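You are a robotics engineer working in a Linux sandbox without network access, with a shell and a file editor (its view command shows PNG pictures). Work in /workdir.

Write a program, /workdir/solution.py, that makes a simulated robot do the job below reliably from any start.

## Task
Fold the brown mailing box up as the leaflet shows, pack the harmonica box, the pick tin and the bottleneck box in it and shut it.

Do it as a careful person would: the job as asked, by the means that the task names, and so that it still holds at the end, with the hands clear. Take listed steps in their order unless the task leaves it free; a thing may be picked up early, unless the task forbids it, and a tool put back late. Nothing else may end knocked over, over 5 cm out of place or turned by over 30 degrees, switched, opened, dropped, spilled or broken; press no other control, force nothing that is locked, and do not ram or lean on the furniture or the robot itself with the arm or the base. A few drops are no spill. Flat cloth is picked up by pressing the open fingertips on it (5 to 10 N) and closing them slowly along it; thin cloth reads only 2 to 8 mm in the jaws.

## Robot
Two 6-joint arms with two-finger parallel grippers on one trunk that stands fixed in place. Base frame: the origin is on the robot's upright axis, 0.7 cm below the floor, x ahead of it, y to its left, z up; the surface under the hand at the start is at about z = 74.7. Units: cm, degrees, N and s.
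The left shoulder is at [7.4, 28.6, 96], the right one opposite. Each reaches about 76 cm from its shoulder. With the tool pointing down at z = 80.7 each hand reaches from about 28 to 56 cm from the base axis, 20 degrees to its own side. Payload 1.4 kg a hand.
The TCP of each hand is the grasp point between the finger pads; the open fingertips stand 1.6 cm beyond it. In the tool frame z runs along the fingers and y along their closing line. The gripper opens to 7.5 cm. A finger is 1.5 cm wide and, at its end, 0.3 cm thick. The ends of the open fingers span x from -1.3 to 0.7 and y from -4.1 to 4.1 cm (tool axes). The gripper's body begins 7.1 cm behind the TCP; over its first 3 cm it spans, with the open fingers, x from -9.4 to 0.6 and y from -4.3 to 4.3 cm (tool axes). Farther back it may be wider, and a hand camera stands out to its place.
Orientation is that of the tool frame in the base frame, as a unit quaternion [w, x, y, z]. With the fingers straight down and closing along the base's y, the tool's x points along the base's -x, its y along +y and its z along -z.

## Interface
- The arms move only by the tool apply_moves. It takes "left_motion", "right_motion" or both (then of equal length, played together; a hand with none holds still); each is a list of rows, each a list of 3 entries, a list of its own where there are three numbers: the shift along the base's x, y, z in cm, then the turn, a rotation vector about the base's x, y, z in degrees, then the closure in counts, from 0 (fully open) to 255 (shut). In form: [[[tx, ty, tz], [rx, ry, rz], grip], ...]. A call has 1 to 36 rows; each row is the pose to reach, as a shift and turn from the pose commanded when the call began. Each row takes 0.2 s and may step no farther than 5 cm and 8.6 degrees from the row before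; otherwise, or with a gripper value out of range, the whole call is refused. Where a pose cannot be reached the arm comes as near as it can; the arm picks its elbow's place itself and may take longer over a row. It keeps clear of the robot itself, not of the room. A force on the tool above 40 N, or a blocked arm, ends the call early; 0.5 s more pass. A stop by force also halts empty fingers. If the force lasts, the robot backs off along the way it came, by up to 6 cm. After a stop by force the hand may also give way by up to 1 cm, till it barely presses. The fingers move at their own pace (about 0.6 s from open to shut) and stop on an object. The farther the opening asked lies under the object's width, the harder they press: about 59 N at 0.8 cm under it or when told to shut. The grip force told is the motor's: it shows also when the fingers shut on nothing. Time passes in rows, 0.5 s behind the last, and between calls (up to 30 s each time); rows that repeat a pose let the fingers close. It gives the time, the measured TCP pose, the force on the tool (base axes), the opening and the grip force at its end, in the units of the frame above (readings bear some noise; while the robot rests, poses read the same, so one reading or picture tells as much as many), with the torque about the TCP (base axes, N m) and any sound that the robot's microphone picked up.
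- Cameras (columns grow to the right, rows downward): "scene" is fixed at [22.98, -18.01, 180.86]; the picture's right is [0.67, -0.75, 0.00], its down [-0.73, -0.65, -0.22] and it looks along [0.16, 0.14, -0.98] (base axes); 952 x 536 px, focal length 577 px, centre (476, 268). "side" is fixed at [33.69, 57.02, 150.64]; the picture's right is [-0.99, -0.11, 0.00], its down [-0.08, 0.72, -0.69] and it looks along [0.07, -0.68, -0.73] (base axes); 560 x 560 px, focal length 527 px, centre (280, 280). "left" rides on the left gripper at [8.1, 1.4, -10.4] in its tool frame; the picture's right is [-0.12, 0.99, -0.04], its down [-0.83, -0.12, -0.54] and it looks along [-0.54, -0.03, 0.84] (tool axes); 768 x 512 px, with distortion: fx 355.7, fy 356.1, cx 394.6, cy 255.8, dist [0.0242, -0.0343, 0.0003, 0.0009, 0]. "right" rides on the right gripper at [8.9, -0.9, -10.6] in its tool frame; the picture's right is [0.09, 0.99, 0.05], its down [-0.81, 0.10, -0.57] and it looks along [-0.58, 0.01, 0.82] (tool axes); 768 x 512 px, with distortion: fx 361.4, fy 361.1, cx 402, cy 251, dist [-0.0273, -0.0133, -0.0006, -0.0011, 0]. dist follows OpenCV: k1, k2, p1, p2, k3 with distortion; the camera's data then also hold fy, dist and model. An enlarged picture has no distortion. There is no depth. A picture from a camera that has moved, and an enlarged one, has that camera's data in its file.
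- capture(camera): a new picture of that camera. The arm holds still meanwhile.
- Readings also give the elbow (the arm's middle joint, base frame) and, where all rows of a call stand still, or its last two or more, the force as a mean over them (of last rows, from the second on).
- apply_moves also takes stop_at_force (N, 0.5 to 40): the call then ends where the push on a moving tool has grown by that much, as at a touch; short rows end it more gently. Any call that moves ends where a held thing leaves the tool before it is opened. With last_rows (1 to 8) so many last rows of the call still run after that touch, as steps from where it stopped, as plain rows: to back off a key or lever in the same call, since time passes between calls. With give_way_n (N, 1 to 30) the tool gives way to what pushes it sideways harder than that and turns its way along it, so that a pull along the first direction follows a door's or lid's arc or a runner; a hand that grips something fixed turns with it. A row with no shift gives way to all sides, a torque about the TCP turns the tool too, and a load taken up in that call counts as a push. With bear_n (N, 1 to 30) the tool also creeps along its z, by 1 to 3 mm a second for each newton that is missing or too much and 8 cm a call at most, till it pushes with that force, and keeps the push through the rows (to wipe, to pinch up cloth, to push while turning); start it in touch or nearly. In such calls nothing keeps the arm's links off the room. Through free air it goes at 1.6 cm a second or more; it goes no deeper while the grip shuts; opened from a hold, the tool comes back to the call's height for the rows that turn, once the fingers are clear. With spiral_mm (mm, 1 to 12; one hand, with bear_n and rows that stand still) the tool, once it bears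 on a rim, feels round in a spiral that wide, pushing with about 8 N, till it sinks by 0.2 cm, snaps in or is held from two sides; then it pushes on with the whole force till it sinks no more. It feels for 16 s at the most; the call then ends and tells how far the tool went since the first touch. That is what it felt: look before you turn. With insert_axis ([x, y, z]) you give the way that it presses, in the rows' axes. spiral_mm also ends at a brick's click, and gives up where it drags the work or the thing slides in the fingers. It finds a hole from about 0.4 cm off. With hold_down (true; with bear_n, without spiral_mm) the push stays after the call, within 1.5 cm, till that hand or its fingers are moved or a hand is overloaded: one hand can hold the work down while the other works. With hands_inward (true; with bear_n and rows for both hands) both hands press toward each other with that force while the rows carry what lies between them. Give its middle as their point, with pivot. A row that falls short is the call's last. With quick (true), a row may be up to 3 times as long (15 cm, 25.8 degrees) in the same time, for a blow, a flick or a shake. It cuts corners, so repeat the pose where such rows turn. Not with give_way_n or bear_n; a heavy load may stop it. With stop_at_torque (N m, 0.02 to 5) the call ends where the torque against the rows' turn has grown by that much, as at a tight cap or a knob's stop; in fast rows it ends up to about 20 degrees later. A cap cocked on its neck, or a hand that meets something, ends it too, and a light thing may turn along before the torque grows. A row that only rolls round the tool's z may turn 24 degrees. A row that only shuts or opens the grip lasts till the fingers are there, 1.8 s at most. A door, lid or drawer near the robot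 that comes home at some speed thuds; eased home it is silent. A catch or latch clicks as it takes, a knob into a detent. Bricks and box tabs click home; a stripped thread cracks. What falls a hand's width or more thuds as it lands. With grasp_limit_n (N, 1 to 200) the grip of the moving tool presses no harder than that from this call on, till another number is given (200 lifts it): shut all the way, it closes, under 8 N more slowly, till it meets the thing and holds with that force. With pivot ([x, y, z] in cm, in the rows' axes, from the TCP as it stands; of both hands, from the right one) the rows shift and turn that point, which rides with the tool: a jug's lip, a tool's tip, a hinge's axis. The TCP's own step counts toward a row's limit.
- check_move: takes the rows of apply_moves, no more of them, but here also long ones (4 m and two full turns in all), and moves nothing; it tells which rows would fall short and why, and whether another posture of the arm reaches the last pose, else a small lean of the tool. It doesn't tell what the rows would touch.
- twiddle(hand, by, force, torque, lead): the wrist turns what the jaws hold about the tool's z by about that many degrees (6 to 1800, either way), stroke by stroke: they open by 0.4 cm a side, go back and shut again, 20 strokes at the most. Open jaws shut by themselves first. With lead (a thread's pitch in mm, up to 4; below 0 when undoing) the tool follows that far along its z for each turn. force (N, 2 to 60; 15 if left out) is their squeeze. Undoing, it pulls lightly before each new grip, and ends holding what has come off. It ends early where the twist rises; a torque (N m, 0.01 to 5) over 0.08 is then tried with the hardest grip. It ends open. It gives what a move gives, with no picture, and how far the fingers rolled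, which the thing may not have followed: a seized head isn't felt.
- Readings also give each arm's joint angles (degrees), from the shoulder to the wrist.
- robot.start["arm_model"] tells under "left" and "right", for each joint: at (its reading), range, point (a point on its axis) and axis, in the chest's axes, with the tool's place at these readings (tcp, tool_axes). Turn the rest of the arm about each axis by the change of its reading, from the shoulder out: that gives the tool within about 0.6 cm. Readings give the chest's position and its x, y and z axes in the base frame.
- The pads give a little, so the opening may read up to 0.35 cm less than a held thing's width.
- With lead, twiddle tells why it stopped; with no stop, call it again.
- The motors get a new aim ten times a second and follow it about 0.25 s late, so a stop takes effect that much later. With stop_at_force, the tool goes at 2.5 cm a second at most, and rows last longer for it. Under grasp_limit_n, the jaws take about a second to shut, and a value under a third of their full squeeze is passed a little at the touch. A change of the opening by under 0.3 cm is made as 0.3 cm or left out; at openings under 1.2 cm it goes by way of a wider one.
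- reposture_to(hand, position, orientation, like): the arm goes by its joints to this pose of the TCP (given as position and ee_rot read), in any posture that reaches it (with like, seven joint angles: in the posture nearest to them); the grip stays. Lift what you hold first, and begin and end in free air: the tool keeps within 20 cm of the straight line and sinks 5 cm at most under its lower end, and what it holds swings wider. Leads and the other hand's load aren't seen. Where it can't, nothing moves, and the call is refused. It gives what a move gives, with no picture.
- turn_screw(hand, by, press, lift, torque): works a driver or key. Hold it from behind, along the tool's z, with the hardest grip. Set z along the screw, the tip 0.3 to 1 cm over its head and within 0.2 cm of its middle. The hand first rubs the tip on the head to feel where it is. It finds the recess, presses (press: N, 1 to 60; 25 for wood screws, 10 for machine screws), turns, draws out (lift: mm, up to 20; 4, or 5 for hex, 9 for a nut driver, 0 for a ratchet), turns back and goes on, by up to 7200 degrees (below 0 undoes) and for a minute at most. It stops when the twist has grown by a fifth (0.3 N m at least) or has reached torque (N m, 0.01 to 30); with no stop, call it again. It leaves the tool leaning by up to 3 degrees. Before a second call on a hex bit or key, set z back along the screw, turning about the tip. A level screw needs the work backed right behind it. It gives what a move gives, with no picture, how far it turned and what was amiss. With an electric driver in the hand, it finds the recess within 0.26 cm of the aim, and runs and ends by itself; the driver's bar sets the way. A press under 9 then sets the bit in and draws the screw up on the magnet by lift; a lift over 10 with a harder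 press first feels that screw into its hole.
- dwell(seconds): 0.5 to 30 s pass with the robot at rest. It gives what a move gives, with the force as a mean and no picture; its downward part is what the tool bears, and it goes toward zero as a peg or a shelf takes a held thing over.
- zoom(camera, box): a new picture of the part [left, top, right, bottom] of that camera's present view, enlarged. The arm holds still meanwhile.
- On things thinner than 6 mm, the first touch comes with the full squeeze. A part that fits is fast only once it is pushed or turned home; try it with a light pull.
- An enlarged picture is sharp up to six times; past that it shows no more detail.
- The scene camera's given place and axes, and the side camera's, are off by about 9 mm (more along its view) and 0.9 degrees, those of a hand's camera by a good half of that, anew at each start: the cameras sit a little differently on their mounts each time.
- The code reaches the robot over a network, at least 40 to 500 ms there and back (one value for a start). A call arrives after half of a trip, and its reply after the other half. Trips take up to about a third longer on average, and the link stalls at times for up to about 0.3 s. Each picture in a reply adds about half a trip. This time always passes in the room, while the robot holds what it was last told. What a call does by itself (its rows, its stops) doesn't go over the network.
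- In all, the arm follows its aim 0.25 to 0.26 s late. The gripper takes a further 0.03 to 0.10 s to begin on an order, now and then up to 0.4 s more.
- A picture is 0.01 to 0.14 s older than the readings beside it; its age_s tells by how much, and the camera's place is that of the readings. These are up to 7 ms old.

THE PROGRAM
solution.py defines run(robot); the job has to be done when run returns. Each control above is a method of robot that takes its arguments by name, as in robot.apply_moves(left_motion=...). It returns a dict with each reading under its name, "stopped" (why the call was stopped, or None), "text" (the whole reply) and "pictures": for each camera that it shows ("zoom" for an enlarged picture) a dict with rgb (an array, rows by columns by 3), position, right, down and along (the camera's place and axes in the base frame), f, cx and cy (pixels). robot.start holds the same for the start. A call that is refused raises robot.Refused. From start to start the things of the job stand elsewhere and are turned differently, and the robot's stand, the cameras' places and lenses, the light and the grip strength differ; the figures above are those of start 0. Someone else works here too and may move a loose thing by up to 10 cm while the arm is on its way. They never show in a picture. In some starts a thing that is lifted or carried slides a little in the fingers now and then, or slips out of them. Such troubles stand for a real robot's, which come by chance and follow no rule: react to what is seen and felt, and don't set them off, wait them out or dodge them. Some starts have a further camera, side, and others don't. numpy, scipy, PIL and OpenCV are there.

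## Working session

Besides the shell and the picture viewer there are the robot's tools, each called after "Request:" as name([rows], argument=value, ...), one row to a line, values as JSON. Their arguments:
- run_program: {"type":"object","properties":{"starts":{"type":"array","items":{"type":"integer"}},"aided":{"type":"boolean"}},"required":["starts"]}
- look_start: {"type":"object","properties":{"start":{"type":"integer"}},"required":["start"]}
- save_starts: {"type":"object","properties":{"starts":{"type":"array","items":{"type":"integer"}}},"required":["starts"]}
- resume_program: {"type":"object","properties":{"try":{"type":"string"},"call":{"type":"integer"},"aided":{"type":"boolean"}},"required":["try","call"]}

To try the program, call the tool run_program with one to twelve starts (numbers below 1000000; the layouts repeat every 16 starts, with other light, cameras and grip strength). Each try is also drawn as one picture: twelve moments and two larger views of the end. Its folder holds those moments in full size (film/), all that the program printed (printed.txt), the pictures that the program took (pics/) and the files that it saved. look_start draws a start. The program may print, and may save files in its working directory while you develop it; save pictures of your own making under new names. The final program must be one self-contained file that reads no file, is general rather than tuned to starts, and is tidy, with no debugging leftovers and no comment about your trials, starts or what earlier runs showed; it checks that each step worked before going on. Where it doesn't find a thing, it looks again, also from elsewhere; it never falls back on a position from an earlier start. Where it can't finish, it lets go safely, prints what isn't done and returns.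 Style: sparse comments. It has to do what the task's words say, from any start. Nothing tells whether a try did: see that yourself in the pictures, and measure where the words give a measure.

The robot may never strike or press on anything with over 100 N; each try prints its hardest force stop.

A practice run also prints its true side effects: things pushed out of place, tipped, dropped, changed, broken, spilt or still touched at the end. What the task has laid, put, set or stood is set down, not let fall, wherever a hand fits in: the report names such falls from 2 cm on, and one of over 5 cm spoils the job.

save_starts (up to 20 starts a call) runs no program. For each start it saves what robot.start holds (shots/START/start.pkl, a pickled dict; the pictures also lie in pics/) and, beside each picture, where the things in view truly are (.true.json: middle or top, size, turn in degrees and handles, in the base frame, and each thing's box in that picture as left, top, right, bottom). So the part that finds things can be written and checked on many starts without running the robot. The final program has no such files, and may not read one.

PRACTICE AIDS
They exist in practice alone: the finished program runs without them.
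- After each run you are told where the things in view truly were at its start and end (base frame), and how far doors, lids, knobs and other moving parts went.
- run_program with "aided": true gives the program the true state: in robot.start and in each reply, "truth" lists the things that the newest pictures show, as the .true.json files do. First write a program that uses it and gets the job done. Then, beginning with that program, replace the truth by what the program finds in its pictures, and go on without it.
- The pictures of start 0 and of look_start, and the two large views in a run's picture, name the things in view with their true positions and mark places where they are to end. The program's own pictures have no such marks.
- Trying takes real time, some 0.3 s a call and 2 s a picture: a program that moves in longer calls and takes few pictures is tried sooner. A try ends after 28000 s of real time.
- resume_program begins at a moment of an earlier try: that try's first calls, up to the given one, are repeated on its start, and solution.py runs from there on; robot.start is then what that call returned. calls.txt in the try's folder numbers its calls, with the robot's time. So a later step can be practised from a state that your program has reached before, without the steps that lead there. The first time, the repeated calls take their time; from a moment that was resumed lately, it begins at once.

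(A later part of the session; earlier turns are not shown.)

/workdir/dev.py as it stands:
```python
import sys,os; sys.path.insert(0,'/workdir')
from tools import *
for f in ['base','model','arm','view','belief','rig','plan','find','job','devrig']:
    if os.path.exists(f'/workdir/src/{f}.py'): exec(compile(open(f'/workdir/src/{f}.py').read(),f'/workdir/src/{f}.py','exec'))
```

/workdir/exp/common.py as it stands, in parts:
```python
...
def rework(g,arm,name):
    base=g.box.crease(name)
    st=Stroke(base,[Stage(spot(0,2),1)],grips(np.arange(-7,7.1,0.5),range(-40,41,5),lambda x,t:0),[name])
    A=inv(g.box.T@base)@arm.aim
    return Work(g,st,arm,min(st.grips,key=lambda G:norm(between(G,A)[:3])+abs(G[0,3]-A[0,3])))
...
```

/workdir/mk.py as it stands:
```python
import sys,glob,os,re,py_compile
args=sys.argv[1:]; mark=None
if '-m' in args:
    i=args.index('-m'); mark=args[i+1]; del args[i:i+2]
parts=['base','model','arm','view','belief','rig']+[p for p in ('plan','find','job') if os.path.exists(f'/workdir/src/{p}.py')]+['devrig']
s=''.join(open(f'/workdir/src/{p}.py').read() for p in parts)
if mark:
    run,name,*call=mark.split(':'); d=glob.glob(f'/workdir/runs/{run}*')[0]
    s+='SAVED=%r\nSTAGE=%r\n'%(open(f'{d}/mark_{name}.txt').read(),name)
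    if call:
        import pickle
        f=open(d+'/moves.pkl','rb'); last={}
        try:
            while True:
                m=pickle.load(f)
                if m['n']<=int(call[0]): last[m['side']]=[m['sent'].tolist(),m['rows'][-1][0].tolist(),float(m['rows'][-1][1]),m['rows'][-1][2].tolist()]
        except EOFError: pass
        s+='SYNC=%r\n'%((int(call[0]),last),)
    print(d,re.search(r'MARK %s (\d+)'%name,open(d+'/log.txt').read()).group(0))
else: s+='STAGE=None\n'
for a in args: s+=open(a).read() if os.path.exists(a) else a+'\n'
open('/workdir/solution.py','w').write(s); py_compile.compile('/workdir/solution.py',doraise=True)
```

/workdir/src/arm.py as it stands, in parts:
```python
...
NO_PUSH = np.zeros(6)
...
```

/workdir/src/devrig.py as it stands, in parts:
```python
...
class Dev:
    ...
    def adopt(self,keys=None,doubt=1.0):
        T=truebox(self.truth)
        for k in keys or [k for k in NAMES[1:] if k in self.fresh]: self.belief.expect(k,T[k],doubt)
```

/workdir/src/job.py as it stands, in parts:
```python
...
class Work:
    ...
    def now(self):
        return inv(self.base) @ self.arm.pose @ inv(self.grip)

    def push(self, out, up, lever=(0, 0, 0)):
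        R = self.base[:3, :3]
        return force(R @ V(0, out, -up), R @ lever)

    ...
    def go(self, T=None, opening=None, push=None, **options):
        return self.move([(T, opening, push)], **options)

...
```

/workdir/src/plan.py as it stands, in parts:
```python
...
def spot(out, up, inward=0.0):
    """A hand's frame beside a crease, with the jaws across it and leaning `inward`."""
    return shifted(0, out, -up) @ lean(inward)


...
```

```bash
cd /workdir && cat src/arm.py; cat ed.py; cat lg; ls; ls runs | tail -5
```

```text
# ---------------------------------------------------------------- the arms
# A hand's place is always that of the middle between its fingertips.

TIP = V(-0.25, 0, 1.6)
WRIST = V(-4.4, 0, -16.67) - TIP
UPPER_ARM, FOREARM, WRIST_LINK, ELBOW_KINK = 26.4, 25.23, 7.4, 13.76
FULL_OPENING = 7.5
JOINT_STIFFNESS = V(80, 80, 80, 10, 10, 10)
NO_PUSH = np.zeros(6)


def force(f, lever=(0, 0, 0)):
    return np.r_[f, np.cross(lever, f)]


def nudged(T, shift):
    return pose(T[:3, 3] + shift[3:], from_rotvec(shift[:3]) @ T[:3, :3])


def between(T, goal):
    return np.r_[rotvec((goal @ inv(T))[:3, :3]), (goal - T)[:3, 3]]


def hand_pose(side, q):
    q = np.moveaxis(q, -1, 0)[..., None]
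    out, n = EX * cosd(q[0]) + EY * sind(q[0]), EY * cosd(q[0]) - EX * sind(q[0])
    upper, fore, d = (out * sind(a) + EZ * cosd(a) for a in (q[1], q[1] + q[2] - ELBOW_KINK, q[1] + q[2] + q[3]))
    z, x0 = d * cosd(q[4]) - n * sind(q[4]), np.cross(n, d)
    x = x0 * cosd(q[5]) + np.cross(z, x0) * sind(q[5])
    R = np.stack([x, np.cross(z, x), z], -1)
    return pose(V(6, 30 * side, 96) + 2 * out + UPPER_ARM * upper + FOREARM * fore + WRIST_LINK * d - R @ WRIST, R)


class Posture:
    """The joints of an arm whose hand has the pose `T`, which may be a stack of poses."""

    def __init__(self, side, T):
        root, (tip, R) = V(6, 30 * side, 96), split(T)
        wrist, z = tip + R @ WRIST, R[..., 2]
        out = unit((wrist - root) * [1, 1, 0])
        n = np.cross(EZ, out)
        d = unit(z - n * dot(z, n)[..., None])
        shoulder, knuckle = root + 2 * out, wrist - WRIST_LINK * d
        r, h = dot(knuckle - shoulder, out), (knuckle - shoulder)[..., 2]
        self.stretch = np.hypot(r, h)
        c = np.clip((self.stretch ** 2 - UPPER_ARM ** 2 - FOREARM ** 2) / (2 * UPPER_ARM * FOREARM), -1, 1)
        q2 = atand(r, h) - atand(FOREARM * np.sqrt(1 - c * c), UPPER_ARM + FOREARM * c)
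        q3 = np.degrees(np.arccos(c)) + ELBOW_KINK
        q4 = wrap(atand(dot(d, out), d[..., 2]) - q2 - q3)
        q5 = -np.degrees(np.arcsin(dot(z, n)))
        x0 = np.cross(n, d)
        q6 = atand(dot(np.cross(x0, R[..., 0]), z), dot(x0, R[..., 0]))
        self.q = np.stack([atand(out[..., 1], out[..., 0]), q2, q3, q4, q5, q6], -1)
        elbow = shoulder + UPPER_ARM * (out * sind(q2)[..., None] + EZ * cosd(q2)[..., None])
        self.side, self.T, self.tip, self.R, self.down = side, T, tip, R, d
        self.points, self.axes = [root, shoulder, elbow, knuckle, wrist, wrist], [EZ, n, n, n, x0, z]

    def margin(self, zeros=0):
        """Degrees left to the nearest end of a joint."""
        q = np.abs(self.q - zeros)
        return np.min([(50.6 - self.stretch) * 5, 170 - q[..., 2], 87 - q[..., 3], 84 - q[..., 4], 117 - q[..., 5]], 0)

    def links(self):
        """The arm above the hand as (end, end, radius)."""
        _, shoulder, elbow, knuckle, wrist, _ = self.points
        return [(shoulder, elbow, 4.5), (elbow, knuckle, 4.0), (knuckle, wrist, 3.8), (wrist, wrist - 7 * self.axes[4], 3.4)]

    def joint_effects(self):
        return np.array([np.r_[a, np.radians(np.cross(a, self.tip - p))] for a, p in zip(self.axes, self.points)]).T

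    def torques(self, push):
        """The joints' torques for a push, given as force (N) and moment (N cm) about the fingertips."""
        return np.stack([dot(a, np.cross(self.tip - p, push[:3]) + push[3:]) for a, p in zip(self.axes, self.points)], -1) / 100

    def pushing(self, push):
        """The pose to ask for so that the soft joints give that push at this one."""
        return hand_pose(self.side, self.q + np.degrees(self.torques(push) / JOINT_STIFFNESS))

    def error_terms(self, push=NO_PUSH):
        """How the hand's true place depends on the joints' zeros, their sag, their play and the arm's seat."""
        _, shoulder, elbow, knuckle, wrist, _ = self.points
        masses = [(1.3, (shoulder + elbow) / 2), (0.9, (elbow + knuckle) / 2),
                  (0.45, knuckle + 5 * self.down - 5 * self.axes[4]), (0.35, wrist + 3 * self.axes[5]),
                  (0.7, self.tip + self.R @ V(-3.95, 0, -9.1))]
        load = V(0, *[0.098 * sum(m * (c - self.points[j]) for m, c in masses[j - 1:]) @ np.cross(self.axes[j], EZ)
                      for j in range(1, 6)]) - self.torques(push)
        J = self.joint_effects()
        return np.hstack([J, (J * load)[:, 1:5], (J * np.tanh(load / V(1, 1, 1, 0.1, 0.05, 1)))[:, 3:5], np.eye(6)])


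ARM_ERROR = np.r_[np.zeros(6), 0.03, 0.04, 0.25, 0.25, 0.22, 0.05, np.zeros(6)]
ARM_DOUBT = np.r_[0.6, 0.8, 0.6, 2.0, 1.8, 1.8, 0.03, 0.04, 0.1, 0.1, 0.08, 0.05, [0.15] * 3, [0.15] * 3]
JOINT_SCATTER = V(0.14, 0.04, 0.07, 0.12, 0.12, 0.25)


def block(xs, ys, zs):
    return list(itertools.product(xs, ys, zs))


def hand_pieces(opening, camera):
    """The hand as convex pieces, in tool axes from the fingertips: four of the fingers, then body and camera."""
    pieces = []
    for s in (1, -1):
        def ys(thickness):
            return s * opening / 2, s * (opening / 2 + thickness)
        middle = block((-5.0, 0.75), ys(1.5), [-4.9])
        pieces += [block((-0.55, 0.55), ys(0.25), [0]) + middle,
                   middle + block([-9.15], ys(2.2), [-6.3]) + block((-9.15, 0.85), ys(2.5), [-8.2])]
    wide = max(4.3, opening / 2 + 2.5)
    pieces += [block((-9.15, 0.85), (-wide, wide), (-8.0, -10.8)), block((-9.0, -1.2), (-3, 3), (-10.8, -16)),
               np.array(block((-1.5, 1.5), (-1.3, 1.3), (-1.6, 1.4))) + camera + V(0.5, 0, -0.6),
               np.array(block((-9.5, 0), (-0.7, 0.7), (-1.2, 0))) + camera]
    return [np.array(p, float) for p in pieces]


def hand_balls(opening, camera):
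    """The hand as balls (x, y, z, radius), which are the more generous the farther they are from the fingertips."""
    balls = []
    for depth in (0.25, 0.9, 1.6, 2.4, 3.3, 4.4, 5.7, 7.2):
        r = np.interp(depth, [0, 4.9, 8.2], [0.13, 0.75, 1.25])
        xs = np.linspace(np.interp(depth, [0, 4.9, 6.3], [-0.55, -5.0, -9.15]) + r, 0.65 - r, 3 + (depth > 5))
        balls += [(*c, r) for c in block(xs, (-opening / 2 - r, opening / 2 + r), [-depth])]
    wide = max(4.3, opening / 2 + 2.5) - 1.5
    balls += [(*c, 1.6) for c in block((-7.7, -4.2, -0.7), np.linspace(-wide, wide, 4), [-9.4])]
    balls += [(-5, 0, -13, 3.7), (*(camera + V(0.5, 0, -0.7)), 1.9)] + [(*(camera - V(x, 0, 0.6)), 0.9) for x in (2.5, 5)]
    balls = np.array(balls)
    balls[:, 3] += 0.06 * norm(balls[:, :3] * [1, 0, 1], axis=1)
    return balls


class Arm:
    def __init__(self, name, start):
        self.name, self.side = name, 1 if name == 'left' else -1
        self.error = ARM_ERROR
        self.read(start)
        self.wanted = self.sent = self.reading
        self.wanted_opening, self.push, self.astray = self.opening, NO_PUSH, False
        self.camera = (inv(self.reading) @ V(*start['pictures'][name]['position'], 1))[:3]

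    def read(self, reply):
        w, x, y, z = reply[self.name + '_ee_rot']
        self.reading = pose(reply[self.name + '_position'], Rotation.from_quat([x, y, z, w]).as_matrix()) @ pose(TIP)
        self.force = V(*reply.get(self.name + '_mean force', reply[self.name + '_contact_force']))
        self.opening = reply[self.name + '_grip_width']

    def shift(self, T, push):
        return Posture(self.side, T).error_terms(push) @ self.error

    def truly(self, T):
        return nudged(T, self.shift(T, self.push))

    def as_read(self, T, push):
        return nudged(T, -self.shift(nudged(T, -self.shift(T, push)), push))

    @property
    def pose(self):
        return self.truly(self.reading)

    @property
    def tip(self):
        return self.pose[:3, 3]

    @property
    def aim(self):
        return self.truly(self.wanted)

    def bulk(self, posture):
        """The whole arm as a few large balls: their middles and radii."""
        hand = np.array([(0, 0, -1, 1.5), (-2, 0, -5, 3.5), (-4, 0, -10, 5), (*self.camera, 2)])
        links = [(a + (b - a) * u, r) for (a, b, r), n in zip(posture.links(), (3, 5, 1, 2)) for u in np.linspace(1, 0, n, False)]
        middles = np.concatenate([moved(posture.T, hand[:, :3]), np.stack([c for c, _ in links], -2)], -2)
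        return middles, np.r_[hand[:, 3], [r for _, r in links]]

    def ease(self, T):
        """How well poses keep from the joints' ends, the robot's shelf and its shoulders: 1 is ample, 0 is not at all."""
        posture = Posture(self.side, T)
        hand = moved(T, np.array([(-1.9, 0, -2.7), (-3.8, 0, -7.2), self.camera]))
        P = np.concatenate([hand, np.stack(posture.points[3:5], -2)], -2)
        shelf = norm(np.maximum(np.abs(P - V(0, 0, 81.7)) - V(14, 41, 0.8), 0), axis=-1)
        seats = norm(np.maximum(np.abs(np.abs(P) - V(6, 30, 91.4)) - V(0, 0, 6.4), 0), axis=-1) - 3.5
        body = (np.minimum(shelf, seats) - V(8.4, 10.5, 5.8, 9, 7)).min(-1)
        return np.minimum((posture.margin(self.error[:6]) - 2) / 10, body / 3)
import re
def sub(f,a,b):
    f='/workdir/'+f; s=open(f).read(); assert s.count(a)==1,(f,a,s.count(a)); open(f,'w').write(s.replace(a,b))
def method(f,text,after=None):
    """replace (or add) the def that text begins with"""
    f='/workdir/'+f; s=open(f).read(); text=text.strip('\n')+'\n'
    ind,name=re.match(r'( *)((?:def|class) \w+)\b',text).groups()
    def span(name):
        m=re.search(r'^%s%s\b'%(ind,name),s,re.M)
        if not m: return None
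        e=re.compile(r'\n+(?= {0,%d}\S)|\n*\Z'%len(ind)).search(s,m.end())
        return m.start(),e.start()+1
    sp=span(name)
    if sp: s=s[:sp[0]]+text+s[sp[1]:]
    else:
        k=span('(?:def|class) '+after)[1] if after else len(s)
        s=s[:k]+('\n' if ind else '\n\n')+text+s[k:]
    open(f,'w').write(s)
def drop(f,name,ind='    '):
    f='/workdir/'+f; s=open(f).read()
    m=re.search(r'\n+%s(def|class) %s\b'%(ind,name),s); e=re.compile(r'\n+(?= {0,%d}\S)|\n*\Z'%len(ind)).search(s,m.end())
    open(f,'w').write(s[:m.start()]+s[e.start():])
#!/bin/bash
cd /workdir; if [ -n "$1" ]; then d=$(ls -d runs/$1* | head -1); else d=$(ls -dt runs/* | head -1); fi; echo $d; sed -E '/ sup/! s/box [-0-9. ]*(TILT[0-9]*)? \([-+]0.[0-4] [-+]0.[0-4] [^)]*\)/\1/; / sup/ s/\|.*//' $d/log.txt | sed -E 's/ [A-Z+-]+=-?[0-9]+\?(\([-0-9]+\))?//g' | cut -c1-190
__pycache__
dev.py
dry.py
ed.py
exp
fmap.py
lg
mk.py
mk.sh
mv.py
old
pics
py
runs
shots
solution.py
src
start0
tmp
tools.py
066_start7
067_start7
068_start7
069_start7
070_start7
```

```bash
cd /workdir && ./lg 068 | tail -28 | cut -c1-150; ./lg 070 | cut -c1-150; ./lg 050 | tail -22 | cut -c1-150; cat mv.py
```

```text
MARK ears 227
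   [242] left 0.42
[242] rock R sup: box 38.2 6.9 179 (-0.1 +0.1 +0.0 +0) S-=80 S+=83(79) FE-=76 FE+=76(80) BE-=87 BE+=89 F=25 
MARK rocked 243
[246] roll :  
   [247] left 0.47
[249] roll :   | L[1.4 -19.7 2.8] F[-2 -1 0] w0.0
[250] roll :  S-=77 S+=78 FE-=88 FE+=89 F=86 T=6 I=5 | L[1.5 -9.2 9.4] F[7 -4 1] w0.0
[251] roll :  FE-=104 FE+=105 F=93 T=13 I=11 | L[1.4 -7.8 9.0] F[2 -4 2] w1.4
[252] roll :  FE-=107 FE+=108 F=94 T=18 I=13 | L[1.4 -8.1 8.6] F[1 -3 3] w2.9
[253] roll :  FE+=109 T=27 | L[1.5 -8.3 8.1] F[1 -3 4] w4.1
[254] roll :  FE-=103 FE+=104 F=93 T=35 I=12 | L[1.4 -9.1 7.6] F[1 -1 6] w5.3
[255] roll :  S-=78 FE-=105 FE+=105 T=45 | L[1.4 -9.3 6.8] F[0 -0 6] w5.7
[256] roll :  S-=80 S+=80 FE-=108 FE+=107 T=55 I=14 | L[1.4 -9.1 6.2] F[3 -2 10] w5.7
[257] roll :  S-=82 S+=82 FE-=108 FE+=108 T=60 I=15 | L[1.4 -8.8 5.8] F[0 -1 11] w5.0
[258] roll :  S-=88 S+=88 FE-=105 FE+=105 F=91 T=78 I=16 | L[1.4 -8.3 4.9] F[1 0 12] w3.9
[259] roll :  S-=91 S+=91 FE-=92 FE+=92 F=89 T=97 I=36 | L[1.3 -8.6 3.5] F[0 1 8] w3.4
[260] roll :  FE-=90 FE+=90 T=97 I=63 | L[1.4 -8.6 3.2] F[1 -1 7] w1.5
[261] roll :   | L[1.5 -8.5 3.0] F[1 -3 31] w1.5
[263] roll :  S-=90 S+=90 T=93 I=57 | L[1.5 -8.0 1.6] F[-0 1 -1] w3.0
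[264] roll :  S-=91 S+=91 FE-=87 FE+=87 F=33 T=77 I=49 | L[1.3 -8.7 5.3] F[-2 1 23] w0.0
[265] roll :  S-=89 S+=89 FE-=86 FE+=86 F=34 I=47 | L[1.5 -8.7 5.5] F[-0 0 -1] w0.0
[266] roll :  S-=83 S+=83 FE-=80 FE+=79 F=43 T=56 I=36 | L[1.5 -8.6 9.3] F[-6 1 -2] w0.0
   [268] side 0.44
   [269] left 0.44
[269] roll R sup: box 38.2 6.9 179 (-0.2 +0.1 +0.0 +0) S-=83 S+=83(79) FE-=80(93) FE+=79 BE-=87 BE+=89 F=43(50) T=56(93) I=36(91) 
  ADOPT ['front', 'top', 'inner', 'front ear-']
MARK rolled 270
runs/070_start7
[246] roll :   | L[1.3 -22.1 5.5] F[1 0 1] w0.0
   [247] left 0.43
[249] roll :   | L[-0.2 -19.6 2.9] F[-0 -3 0] w0.0
[250] roll :  S-=77 S+=78 FE-=89 FE+=89 F=87 T=6 I=5 | L[-0.1 -9.2 9.5] F[2 -3 -0] w0.0
[251] roll :  FE-=104 FE+=104 F=93 T=11 I=9 | L[-0.0 -8.1 9.3] F[3 -6 0] w1.4
[252] roll :  FE-=106 FE+=107 F=94 T=17 I=13 | L[-0.0 -8.1 9.0] F[1 -3 2] w2.8
[253] roll :  FE-=107 FE+=109 T=28 I=14 | L[0.1 -8.0 8.4] F[1 -3 2] w4.0
[254] roll :  FE-=106 FE+=108 T=41 | L[0.0 -7.8 7.8] F[1 -3 4] w5.1
[255] roll :  S-=78 S+=78 FE-=108 T=50 I=15 | L[0.0 -7.8 7.3] F[-0 1 6] w5.7
[256] roll :  S-=79 S+=79 FE-=110 FE+=109 T=53 | L[-0.1 -8.1 6.9] F[-1 2 5] w5.7
[257] roll :  S-=80 S+=80 FE-=107 FE+=107 F=92 T=56 I=12 | L[-0.2 -9.2 6.5] F[-2 3 5] w5.7
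[259] roll :  FE-=108 FE+=108 F=93 T=57 I=12 | L[-0.1 -8.9 6.6] F[4 -6 7] w6.0
[260] roll :  S-=82 S+=82 FE-=110 FE+=109 T=60 I=17 | L[-0.1 -8.8 6.2] F[2 -2 11] w6.0
[261] roll :  S-=84 S+=84 FE-=109 FE+=108 F=92 T=61 I=29 | L[-0.1 -8.1 5.6] F[2 -3 18] w4.6
[262] roll :  S-=86 S+=86 FE-=108 FE+=108 F=91 T=62 I=34 | L[-0.2 -8.0 5.2] F[3 -2 22] w3.8
[263] roll :  S-=87 S+=87 FE-=105 FE+=105 T=50 I=57 | L[-0.2 -7.8 4.8] F[4 -0 24] w2.9
[264] roll :  S-=88 S+=88 FE-=90 FE+=90 T=68 I=112 | L[-0.2 -8.6 4.0] F[8 -4 26] w0.8
[266] roll :  FE-=89 FE+=89 F=88 T=57 I=99 | L[-0.6 -8.3 2.1] F[1 0 4] w3.0
[267] roll :  S-=90 S+=90 FE-=88 FE+=88 F=52 T=40 I=82 | L[-0.1 -8.4 5.3] F[-1 1 22] w0.0
[268] roll :  S-=89 S+=89 FE-=87 FE+=87 I=81 | L[-0.2 -8.4 5.6] F[-5 3 0] w0.0
[269] roll :  S-=83 S+=83 FE-=82 FE+=82 T=37 I=67 | L[1.5 -8.9 9.1] F[-1 0 -3] w0.0
   [272] left 0.33 BAD
[272] roll R sup: box 38.2 6.9 179 (-0.1 -0.0 +0.0 +0) S-=83 S+=83(79) FE-=82(88) FE+=82(89) BE-=87 BE+=89 F=51(72) T=37(87) I=67(90) 
  ADOPT ['front', 'top', 'inner', 'front ear+', 'front ear-']
MARK rolled 273
runs/050_start7
[258] lock :  S-=90 S+=90 FE+=90 F=88 T=91 I=51 | L[1.8 -7.3 0.8] F[-0 1 -0] w4.0
[259] lock :  S-=88 S+=88 F=90 T=72 I=108 | L[1.9 -8.7 0.6] F[-1 1 1] w0.9
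[260] lock :  T=75 I=104 | L[1.7 -8.7 0.6] F[2 0 0] w3.0
[261] lock :  T=75 | L[1.7 -8.7 7.8] F[2 1 -1] w3.0
[262] lock :   | L[1.6 -8.8 8.0] F[-2 1 -1] w0.0
[263] z snap:  S+=88 FE-=90 FE+=90 F=90 T=76 I=103 W-=1 W+=1 | L[1.6 -8.8 8.0] F[-2 1 -1] w0.0
[264] z :   | L[1.4 -8.6 5.9] F[-1 0 1] w0.0
[265] z :  T=79 I=100 | L[1.5 -8.8 5.3] F[-2 1 6] w0.0
['t: 632.5', "left joints allow a turn about the tool's z of: [150.0, -90.0]", 'stops so far: 1, the hardest at 40 N']
   !! [266] heard: click, click
[266] z :  T=80 I=99 | L[1.5 -8.8 5.3] F[0 -0 14] w0.0
['t: 634.4', "left joints allow a turn about the tool's z of: [150.0, -90.0]", 'heard: click, click', 'stops so far: 1, the hardest at 40 N']
[267] z :   | L[1.5 -8.7 5.3] F[-2 1 22] w0.0
['t: 636.1', "left joints allow a turn about the tool's z of: [150.0, -90.0]", 'stops so far: 1, the hardest at 40 N']
[268] z :  T=82 I=97 | L[1.6 -8.9 5.2] F[-0 1 28] w0.0
['t: 637.9', "left joints allow a turn about the tool's z of: [150.0, -90.0]", 'stops so far: 1, the hardest at 40 N']
[269] z snap:  S+=89 FE-=90 FE+=90 F=90 T=82 I=97 W-=1 W+=1 | L[1.6 -8.9 5.2] F[-0 1 28] w0.0
[270] z :   | L[1.6 -8.7 7.8] F[1 -0 -3] w0.0
[271] z snap:  S+=89 FE-=90 FE+=90 F=90 T=82 I=97 W-=1 W+=1 | L[1.6 -8.7 7.8] F[1 -0 -3] w0.0
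MARK locked 272
from dev import *
run=lastrun() if len(sys.argv)<4 else glob.glob('runs/'+sys.argv[3]+'*')[0]
f=open(run+'/moves.pkl','rb'); M=[]
while True:
    try: M.append(pickle.load(f))
    except EOFError: break
for m in M:
    if int(sys.argv[1])<=m['n']<=int(sys.argv[2]):
        W=m['rows'][-1][0]; q=Posture(m['side'],m['read']).q
        print(m['n'],m['tag'],len(m['rows']),'w%.2f/%.1f'%(m['w'],m['rows'][-1][1]),m['read'][:3,3],'miss',(m['read']-W)[:3,3],np.round(rotvec((m['read']@inv(W))[:3,:3]),1),'F',np.round(m['Fm']),'q',np.round(q))
```

```bash
cd /workdir && cat > exp/e20.py <<'E'
def job(g):
    g.adopt(); g.verbose=True; g.tag='lock'
    w=rework(g,g.left,'front')
    w.go(spot(-1.0,-w.now[2,3]),2.6,w.push(0,-3))
    w.go(spot(-1.4,1.3),3.4,w.push(0,-4),step=0.8)
    w.go(spot(-0.33,1.3),0,w.push(0,-2),step=0.4,rest=5,grasp_limit_n=55)
    w.go(None,0,w.push(0,-30),rest=3)
    for f in (30,24,18,12):
        w.go(None,0,rest=4,grasp_limit_n=f)
    w.go(None,3)
    w.go(None,3,NO_PUSH)
E
python3 mk.py -m 068:rocked:260 exp/common.py exp/e20.py
```

```text
/workdir/runs/068_start7 MARK rocked 243
```

Request:
resume_program(try="068_start7", call=260, aided=true)

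```text
start 7: the program ran to its end; ended at 587 s after 10 calls; force stops 1, the hardest at 40 N; side effects: the hand isn't clear of wj box; picture: runs/071_start7/film.png
truly, at the start (base frame, cm): brown mailing box middle [36.7, 19.4, 73.7], turned 170.0 degrees; harmonica box middle [66.9, 11.5, 75.8], turned 157.0 degrees; brown mailing box inside top [36.7, 19.2, 73.9], turned 170.0 degrees; pick tin middle [66.4, 4.9, 75.6], turned 166.0 degrees; bottleneck box middle [61.2, -2.2, 76.0], turned 83.0 degrees; teal band t-shirt middle [32.4, -41.2, 76.7], its own corners (two of the hem, then the upper outer ends) [[24.5, -41.4, 73.7], [31.7, -40.8, 73.7], [37.0, -51.3, 73.7], [27.2, -33.4, 73.7]], the middle of its top edge [40.7, -43.8, 74.1], 20% lying open; brown mailing box right side middle [25.6, 21.2, 73.7], turned to 0.0 degrees (shut 90.0, open 0.0); brown mailing box front wall middle [38.7, 30.9, 73.7], turned to -0.0 degrees (shut 90.0, open 0.0); brown mailing box right front ear middle [27.6, 32.8, 73.7], turned to -0.0 degrees (shut 90.0, open 0.0); brown mailing box wall top middle [39.1, 33.8, 73.7], turned to -0.0 degrees (shut 90.0, open 0.0); brown mailing box inner wall middle [39.6, 36.6, 73.7], turned to 0.0 degrees (shut 90.0, open 0.0); brown mailing box back wall middle [34.7, 7.8, 73.7], turned to -0.0 degrees (shut 90.0, open 0.0); brown mailing box right back ear middle [23.7, 9.7, 73.7], turned to 0.0 degrees (shut 90.0, open 0.0); brown mailing box left side middle [47.8, 17.5, 73.7], turned to 0.0 degrees (shut 90.0, open 0.0); brown mailing box left front ear middle [49.7, 29.1, 73.7], turned to -0.0 degrees (shut 90.0, open 0.0); brown mailing box left back ear middle [45.8, 6.0, 73.7], turned to 0.0 degrees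 (shut 90.0, open 0.0)
truly, at the end (base frame, cm): brown mailing box middle [38.1, 6.9, 73.7], turned 179.0 degrees; harmonica box middle [67.0, 11.4, 75.8], turned 158.0 degrees; brown mailing box inside top [38.1, 6.7, 73.9], turned 179.0 degrees; pick tin middle [66.6, 4.8, 75.6], turned 167.0 degrees; bottleneck box middle [61.5, -2.4, 76.0], turned 84.0 degrees; brown mailing box front wall middle [38.2, 16.1, 76.3], turned to 89.5 degrees (shut 90.0, open 0.0); brown mailing box inner wall middle [38.1, 15.4, 76.4], turned to 97.9 degrees (shut 90.0, open 0.0); brown mailing box wall top middle [38.1, 15.8, 78.9], turned to 81.2 degrees (shut 90.0, open 0.0); brown mailing box right front ear middle [32.4, 15.8, 76.3], turned to 89.6 degrees (shut 90.0, open 0.0); brown mailing box back wall middle [37.9, -4.8, 73.7], turned to 0.0 degrees (shut 90.0, open 0.0); brown mailing box right back ear middle [32.1, -1.9, 76.3], turned to 88.9 degrees (shut 90.0, open 0.0); brown mailing box left back ear middle [43.8, -2.1, 76.3], turned to 86.6 degrees (shut 90.0, open 0.0); brown mailing box left front ear middle [43.9, 15.7, 76.3], turned to 89.6 degrees (shut 90.0, open 0.0); brown mailing box right side middle [29.4, 7.0, 76.3], turned to 88.8 degrees (shut 90.0, open 0.0); brown mailing box left side middle [46.8, 6.8, 76.3], turned to 88.8 degrees (shut 90.0, open 0.0); brown mailing box lid middle [37.8, -16.0, 73.7], turned to -0.0 degrees (shut 90.0, open 0.0)
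truly, parts that move: brown mailing box right side turns from 90 (shut) to 0 (open) degrees: 0 at the start, 0 to 91.4 on the way, 88.8 at the end; brown mailing box front wall turns from 90 (shut) to 0 (open) degrees: -0 at the start, -0 to 93.9 on the way, 89.5 at the end; brown mailing box right front ear turns from 90 (shut) to 0 (open) degrees: -0 at the start, -0 to 109.3 on the way, 89.6 at the end; brown mailing box wall top turns from 90 (shut) to 0 (open) degrees: -0 at the start, -0 to 97.3 on the way, 81.2 at the end; brown mailing box inner wall turns from 90 (shut) to 0 (open) degrees: 0 at the start, 0 to 107 on the way, 97.9 at the end; brown mailing box back wall turns from 90 (shut) to 0 (open) degrees: -0 at the start, -0 to 0.1 on the way, 0 at the end; brown mailing box right back ear turns from 90 (shut) to 0 (open) degrees: 0 at the start, 0 to 88.9 on the way, 88.9 at the end; brown mailing box left side turns from 90 (shut) to 0 (open) degrees: 0 at the start, 0 to 91.4 on the way, 88.8 at the end
```

```bash
cd /workdir && ./lg; python3 mk.py -m 068:rocked exp/common.py exp/e20.py; cp runs/068_start7/mark_rocked.txt runs/070_start7/; echo "MARK rocked 243" >> runs/070_start7/log.txt; python3 mk.py -m 070:rocked:263 exp/common.py exp/e20.py
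```

```text
runs/071_start7
[261] lock :  S-=90 S+=90 FE-=90 FE+=90 F=89 T=93 I=50 | L[1.2 -8.2 3.2] F[-3 1 1] w2.4
[262] lock :  F=88 T=91 I=55 | L[1.2 -7.6 1.5] F[1 0 4] w3.4
[263] lock :  S-=88 S+=88 F=90 T=73 I=107 | L[1.3 -8.7 1.6] F[-1 0 1] w0.8
[264] lock :  T=74 I=106 | L[1.2 -8.8 1.6] F[0 0 29] w0.8
[265] lock :  T=75 I=105 | L[1.3 -8.9 1.5] F[0 0 28] w0.9
   !! [266] heard: click, click
[266] lock :  T=80 I=100 | L[1.2 -8.9 1.5] F[0 1 28] w0.9
[267] lock :  T=81 I=99 | L[1.0 -8.8 0.6] F[-1 1 23] w0.9
   !! [268] stopped in row 2 (left hand): the force on the tool passed its limit at 40 N 
[268] lock :   | L[1.4 -8.7 0.2] F[-1 1 22] w0.9
[269] lock :  I=98 | L[1.3 -8.7 0.2] F[1 -0 1] w3.0
[270] lock :   | L[1.3 -8.7 0.2] F[-0 0 1] w3.0
/workdir/runs/068_start7 MARK rocked 243
/workdir/runs/070_start7 MARK rocked 243
```

Request:
resume_program(try="070_start7", call=263, aided=true)

```text
start 7: the program ran to its end; ended at 601 s after 10 calls; force stops 0; side effects: wj box is still touched; picture: runs/072_start7/film.png
truly, at the start (base frame, cm): brown mailing box middle [36.7, 19.4, 73.7], turned 170.0 degrees; harmonica box middle [66.9, 11.5, 75.8], turned 157.0 degrees; brown mailing box inside top [36.7, 19.2, 73.9], turned 170.0 degrees; pick tin middle [66.4, 4.9, 75.6], turned 166.0 degrees; bottleneck box middle [61.2, -2.2, 76.0], turned 83.0 degrees; teal band t-shirt middle [32.4, -41.2, 76.7], its own corners (two of the hem, then the upper outer ends) [[24.5, -41.4, 73.7], [31.7, -40.8, 73.7], [37.0, -51.3, 73.7], [27.2, -33.4, 73.7]], the middle of its top edge [40.7, -43.8, 74.1], 20% lying open; brown mailing box right side middle [25.6, 21.2, 73.7], turned to 0.0 degrees (shut 90.0, open 0.0); brown mailing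 box front wall middle [38.7, 30.9, 73.7], turned to -0.0 degrees (shut 90.0, open 0.0); brown mailing box right front ear middle [27.6, 32.8, 73.7], turned to -0.0 degrees (shut 90.0, open 0.0); brown mailing box wall top middle [39.1, 33.8, 73.7], turned to -0.0 degrees (shut 90.0, open 0.0); brown mailing box inner wall middle [39.6, 36.6, 73.7], turned to 0.0 degrees (shut 90.0, open 0.0); brown mailing box back wall middle [34.7, 7.8, 73.7], turned to -0.0 degrees (shut 90.0, open 0.0); brown mailing box right back ear middle [23.7, 9.7, 73.7], turned to 0.0 degrees (shut 90.0, open 0.0); brown mailing box left side middle [47.8, 17.5, 73.7], turned to 0.0 degrees (shut 90.0, open 0.0); brown mailing box left front ear middle [49.7, 29.1, 73.7], turned to -0.0 degrees (shut 90.0, open 0.0); brown mailing box left back ear middle [45.8, 6.0, 73.7], turned to 0.0 degrees (shut 90.0, open 0.0)
truly, at the end (base frame, cm): brown mailing box middle [38.1, 6.9, 73.7], turned 180.0 degrees; harmonica box middle [67.0, 11.4, 75.8], turned 158.0 degrees; brown mailing box inside top [38.1, 6.8, 73.9], turned 180.0 degrees; pick tin middle [66.6, 4.8, 75.6], turned 167.0 degrees; bottleneck box middle [61.5, -2.4, 76.0], turned 84.0 degrees; brown mailing box front wall middle [38.2, 16.1, 76.3], turned to 89.5 degrees (shut 90.0, open 0.0); brown mailing box inner wall middle [38.2, 15.4, 76.4], turned to 99.6 degrees (shut 90.0, open 0.0); brown mailing box wall top middle [38.2, 15.8, 78.9], turned to 79.5 degrees (shut 90.0, open 0.0); brown mailing box back wall middle [38.1, -4.8, 73.7], turned to 0.0 degrees (shut 90.0, open 0.0); brown mailing box right front ear middle [32.4, 15.8, 76.3], turned to 89.6 degrees (shut 90.0, open 0.0); brown mailing box right back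 ear middle [32.2, -1.9, 76.3], turned to 88.9 degrees (shut 90.0, open 0.0); brown mailing box left front ear middle [44.0, 15.7, 76.3], turned to 89.6 degrees (shut 90.0, open 0.0); brown mailing box left back ear middle [43.9, -2.1, 76.3], turned to 86.6 degrees (shut 90.0, open 0.0); brown mailing box right side middle [29.4, 7.0, 76.3], turned to 88.7 degrees (shut 90.0, open 0.0); brown mailing box left side middle [46.8, 6.9, 76.3], turned to 88.7 degrees (shut 90.0, open 0.0); brown mailing box lid middle [38.0, -16.0, 73.7], turned to -0.0 degrees (shut 90.0, open 0.0)
truly, parts that move: brown mailing box right side turns from 90 (shut) to 0 (open) degrees: 0 at the start, 0 to 89.2 on the way, 88.7 at the end; brown mailing box front wall turns from 90 (shut) to 0 (open) degrees: -0 at the start, -0 to 94 on the way, 89.5 at the end; brown mailing box right front ear turns from 90 (shut) to 0 (open) degrees: -0 at the start, -0 to 109.4 on the way, 89.6 at the end; brown mailing box wall top turns from 90 (shut) to 0 (open) degrees: -0 at the start, -0 to 91.7 on the way, 79.5 at the end; brown mailing box inner wall turns from 90 (shut) to 0 (open) degrees: 0 at the start, 0 to 110.8 on the way, 99.6 at the end; brown mailing box back wall turns from 90 (shut) to 0 (open) degrees: -0 at the start, -0 to 0.2 on the way, 0 at the end; brown mailing box right back ear turns from 90 (shut) to 0 (open) degrees: 0 at the start, 0 to 88.9 on the way, 88.9 at the end; brown mailing box left side turns from 90 (shut) to 0 (open) degrees: 0 at the start, 0 to 89.2 on the way, 88.7 at the end
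```

```bash
cd /workdir && ./lg
```

```text
runs/072_start7
[264] lock :  S-=88 S+=88 FE-=91 FE+=91 F=89 T=74 I=56 | L[-0.0 -8.0 4.3] F[-3 1 -1] w2.5
[265] lock :  S-=89 S+=89 FE-=90 FE+=90 T=92 | L[-0.1 -7.6 1.7] F[-3 1 3] w3.4
[266] lock :  S-=88 S+=88 F=90 T=69 I=111 | L[-0.1 -8.7 1.7] F[-2 1 3] w0.8
[267] lock :   | L[0.2 -8.8 1.3] F[-1 1 28] w0.8
[268] lock :  T=70 I=110 | L[0.2 -8.8 1.3] F[-1 1 27] w0.9
[269] lock :  T=72 I=108 | L[0.1 -8.9 1.2] F[-0 1 27] w0.9
   !! [270] heard: click, click
[270] lock :  T=80 I=100 | L[0.0 -8.8 0.9] F[-1 1 24] w0.9
[271] lock :   | L[0.3 -8.8 0.4] F[-3 2 19] w0.9
[272] lock :   | L[0.3 -9.7 0.4] F[-3 0 19] w3.0
[273] lock :  T=80 | L[-0.2 -9.0 1.2] F[3 -1 0] w3.0
```

```bash
cd /workdir && cp src/job.py old/job_070.py && grep -n "def overbend" -A 28 old/job_062.py | tail -14 && grep -n "def roll_front" -A 26 runs/068_start7/solution.py | sed -n '8,27p'; cat dry.py | head -40; ./lg 054 | tail -22 | cut -c1-160
```

```text
165-        work.move([(shifted(z=-0.5) @ down.T,), (spot(3.75 - pin, 0.6),)], step=1.5)
166-        path = [pressing(bending(a)) for a in steps(start, end, 8)]
167-        work.move(path, step=1, rest=5, grasp_limit_n=30)
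168-        if angle > end:
169-            width = bending(end).opening
170-            work.go(spot(width / 2 - pin - 0.3, 0.5), None, work.push(0, -12, EY * width / 2), turn=6, rest=8)
171-            work.move([(None, None, NO_PUSH), (spot(-3, 4.5),), (spot(-1, 5.5),)], step=1.5)
172-        else:
173-            work.move(path[:len(path) // 4:-1], step=1)
174-            work.go(shifted(y=0.7) @ bending(start + 20).T, FULL_OPENING, NO_PUSH)
175-            work.leave(FULL_OPENING)
176-        self.review(work.arm, {name: kept(angle - 13 * (name == 'top'))})
177-
178-    def take_wall(self, work):
1259-        def rolling(angle):
1260-            front = np.interp(angle, [135, 160], [90, 76])
1261-            out, up = WALL * heading(front) + V(-0.3, 0.1) + 3.8 * heading(angle)
1262-            opening = np.interp(angle, [95, 150, 185, 205], [0, 2.1, 2.1, 0.6]) - 3.8 * min(cosd(angle), 0)
1263-            T = spot(out, up, np.interp(angle, [90, 150], [-10, 0])) @ shifted(y=opening / 2)
1264-            return Stage(T, opening, dict(front=front, top=(angle - front) / 2, inner=(angle - front) / 2))
1265-        rise = [lifting(a) for a in steps(self.box['front'], 90, 12)]
1266-        start = rise[0]._replace(T=shifted(y=1.4) @ rise[0].T)
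1267-        shut = Stage(spot(-0.33, 1.6), 1, dict(front=90, top=90, inner=90), press=26)
1268-        work = self.begin(Stroke(self.box.crease('front'), [start] + rise[1::2] + [rolling(a) for a in steps(100, 225, 25)] + [shut],
1269-                                 grips((-1.5, 0, 1.5), range(-30, 31, 10), lambda x, t: abs(x) / 20 + abs(t) / 100),
1270-                                 lineage('inner'), 4, ['floor']))
1271-        work.go(start.T)
1272-        work.move([(s.T, 0, work.push(*2 * heading(s.angles['front'] + 90))) for s in rise], step=1.2)
1273-        for a in steps(105, 225, 15):
1274-            work.go(*rolling(a)[:2], work.push(*5 * heading(np.interp(a, [90, 150, 230], [200, 270, 290]))), step=1.2)
1275-        work.go(spot(-0.2, 2.2), 0, work.push(-1, -3), step=0.5, rest=5, grasp_limit_n=22)
1276-        if work.arm.opening < 0.5: raise Trouble('x')
1277-        work.go(shut.T, None, work.push(-3, -shut.press), step=0.5, rest=8)
1278-        self.hold(6)
"""Kinematic dry run of solution.py's job() on a layout: no pictures, strokes do what is expected."""
import sys,os,pickle,json,glob,types
os.makedirs('/workdir/tmp/dry',exist_ok=True); os.chdir('/workdir/tmp/dry')
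exec(compile(open('/workdir/solution.py').read(),'/workdir/solution.py','exec'))
class Fake:
    Refused=Exception
    def __init__(s,k):
        s.start=pickle.load(open(f'/workdir/shots/{k}/start.pkl','rb'))
        s.start['truth']=[t for f in glob.glob(f'/workdir/shots/{k}/**/*.true.json',recursive=True) for t in json.load(open(f))['things']]
class Dry(G):
    rows=0; explain=1
    def log(s,*a): print(*a)
    def call(s,*a,**k): return {'text':'','stopped':None}
    def play(s,arm,rows,options):
        prev=arm.sent
        for T,_,push in rows:
            P=Posture(arm.side,T).pushing(push); d=between(prev@pose(-TIP),P@pose(-TIP)); prev=P; Dry.rows+=1
            if norm(d[3:])>5 or norm(d[:3])>8.6: print('  LONG ROW',s.tag,d)
            if arm.ease(P)<-0.3: print('  TIGHT',s.tag,'%.2f'%arm.ease(P),Posture(arm.side,P).q.round()); break
        arm.wanted,arm.wanted_opening,arm.push=rows[-1]; arm.reading=arm.wanted; arm.sent=Posture(arm.side,arm.wanted).pushing(arm.push); arm.opening=max(arm.wanted_opening,0.3); Dry.rows+=4
        return True
    def look(s,*a,**k): return types.SimpleNamespace(good=True)
    def snap(s,*a,**k): pass
    def state(s,*a): pass
    def mark(s,name): print('MARK',name,'t=%.0f'%(Dry.rows*.2))
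    def sight_fingers(s,a): return True
    def adopt(s,*a,**k): pass
    def review(s,arm,expected,*a,**k):
        for n,v in expected.items(): s.belief.expect(n,v,1)
for k in sys.argv[1:]:
    print('==',k); g=Dry(Fake(int(k)))
    if STAGE is None: boot(g)
    try: job(g)
    except Trouble as e: print('TROUBLE',g.tag,e)
[304] wing- :  W-=146 | R[-3.9 24.3 0.7] F[-5 -1 22] w3.1
[305] wing- :  W-=172 | R[-4.1 24.6 0.3] F[2 1 9] w3.2
[306] wing- :  W-=94 | R[-7.3 24.5 5.9] F[2 1 0] w3.2
[309] wing- R sup: box 37.6 5.5 174 (-0.2 +0.0 +0.0 -0) S-=89 S+=89 BE-=77 BE+=77 W-=94 W+=1 
  choose 0.14 right x-4 t7  0.0s
[319] wing+ R sup: box 37.5 5.5 174 (-0.2 +0.0 +0.0 -0) S-=89 S+=89 FE+=90 BE-=77 BE+=78 W-=94 W+=17 
  choose 0.41 right x-4 t10  0.0s
[333] wing+ R sup: box 37.9 4.9 175 (-0.2 +0.0 +0.0 -1) S-=89 S+=89 FE+=90 BE-=77 BE+=78 W-=94 W+=65(60) 
[336] wing+ :   | R[7.0 22.6 0.8] F[4 2 2] w7.5
[337] wing+ :  W+=140 | R[4.7 22.6 1.0] F[6 0 23] w3.0
[338] wing+ :  W+=172 | R[4.9 22.4 0.3] F[-2 -2 9] w3.1
[339] wing+ : box 38.2 4.9 177 (-0.5 +0.0 +0.0 -3) W+=93 | R[7.3 22.2 5.4] F[-2 -1 -2] w3.1
[342] wing+ R sup: box 38.2 4.9 177 (-0.2 +0.0 +0.0 -1) S-=89 S+=89 FE+=90 BE-=77 BE+=78 W-=94 W+=93(88) 
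[353] flap R sup: box 38.3 5.5 176 (-0.2 -0.0 +0.0 -0) S+=89 BE-=77 BE+=78 W-=94 W+=93(88) FL=19 
  ADOPT ['wing+']
[367] flap R sup: box 38.4 6.0 177 (-0.2 +0.0 +0.0 -1) S+=89 BE-=77 BE+=78 W-=94 W+=93 FL=65 
[372] flap :   | R[4.0 30.1 0.9] F[1 1 1] w7.5
[373] flap :  FL=141 | R[4.3 27.9 1.0] F[1 5 24] w3.1
[374] flap :  FL=172 | R[4.2 28.3 0.3] F[-3 -1 9] w3.2
[375] flap : box 38.6 7.0 176 (-0.4 -1.0 +0.0 +0) FL=93 | R[3.8 30.6 5.5] F[-0 -1 2] w3.2
[378] flap R sup: box 38.6 7.0 176 (-0.2 +0.0 +0.0 -0) S-=89 S+=89 BE-=77 BE+=78 W-=94 W+=93 FL=93 
MARK wings 379
```

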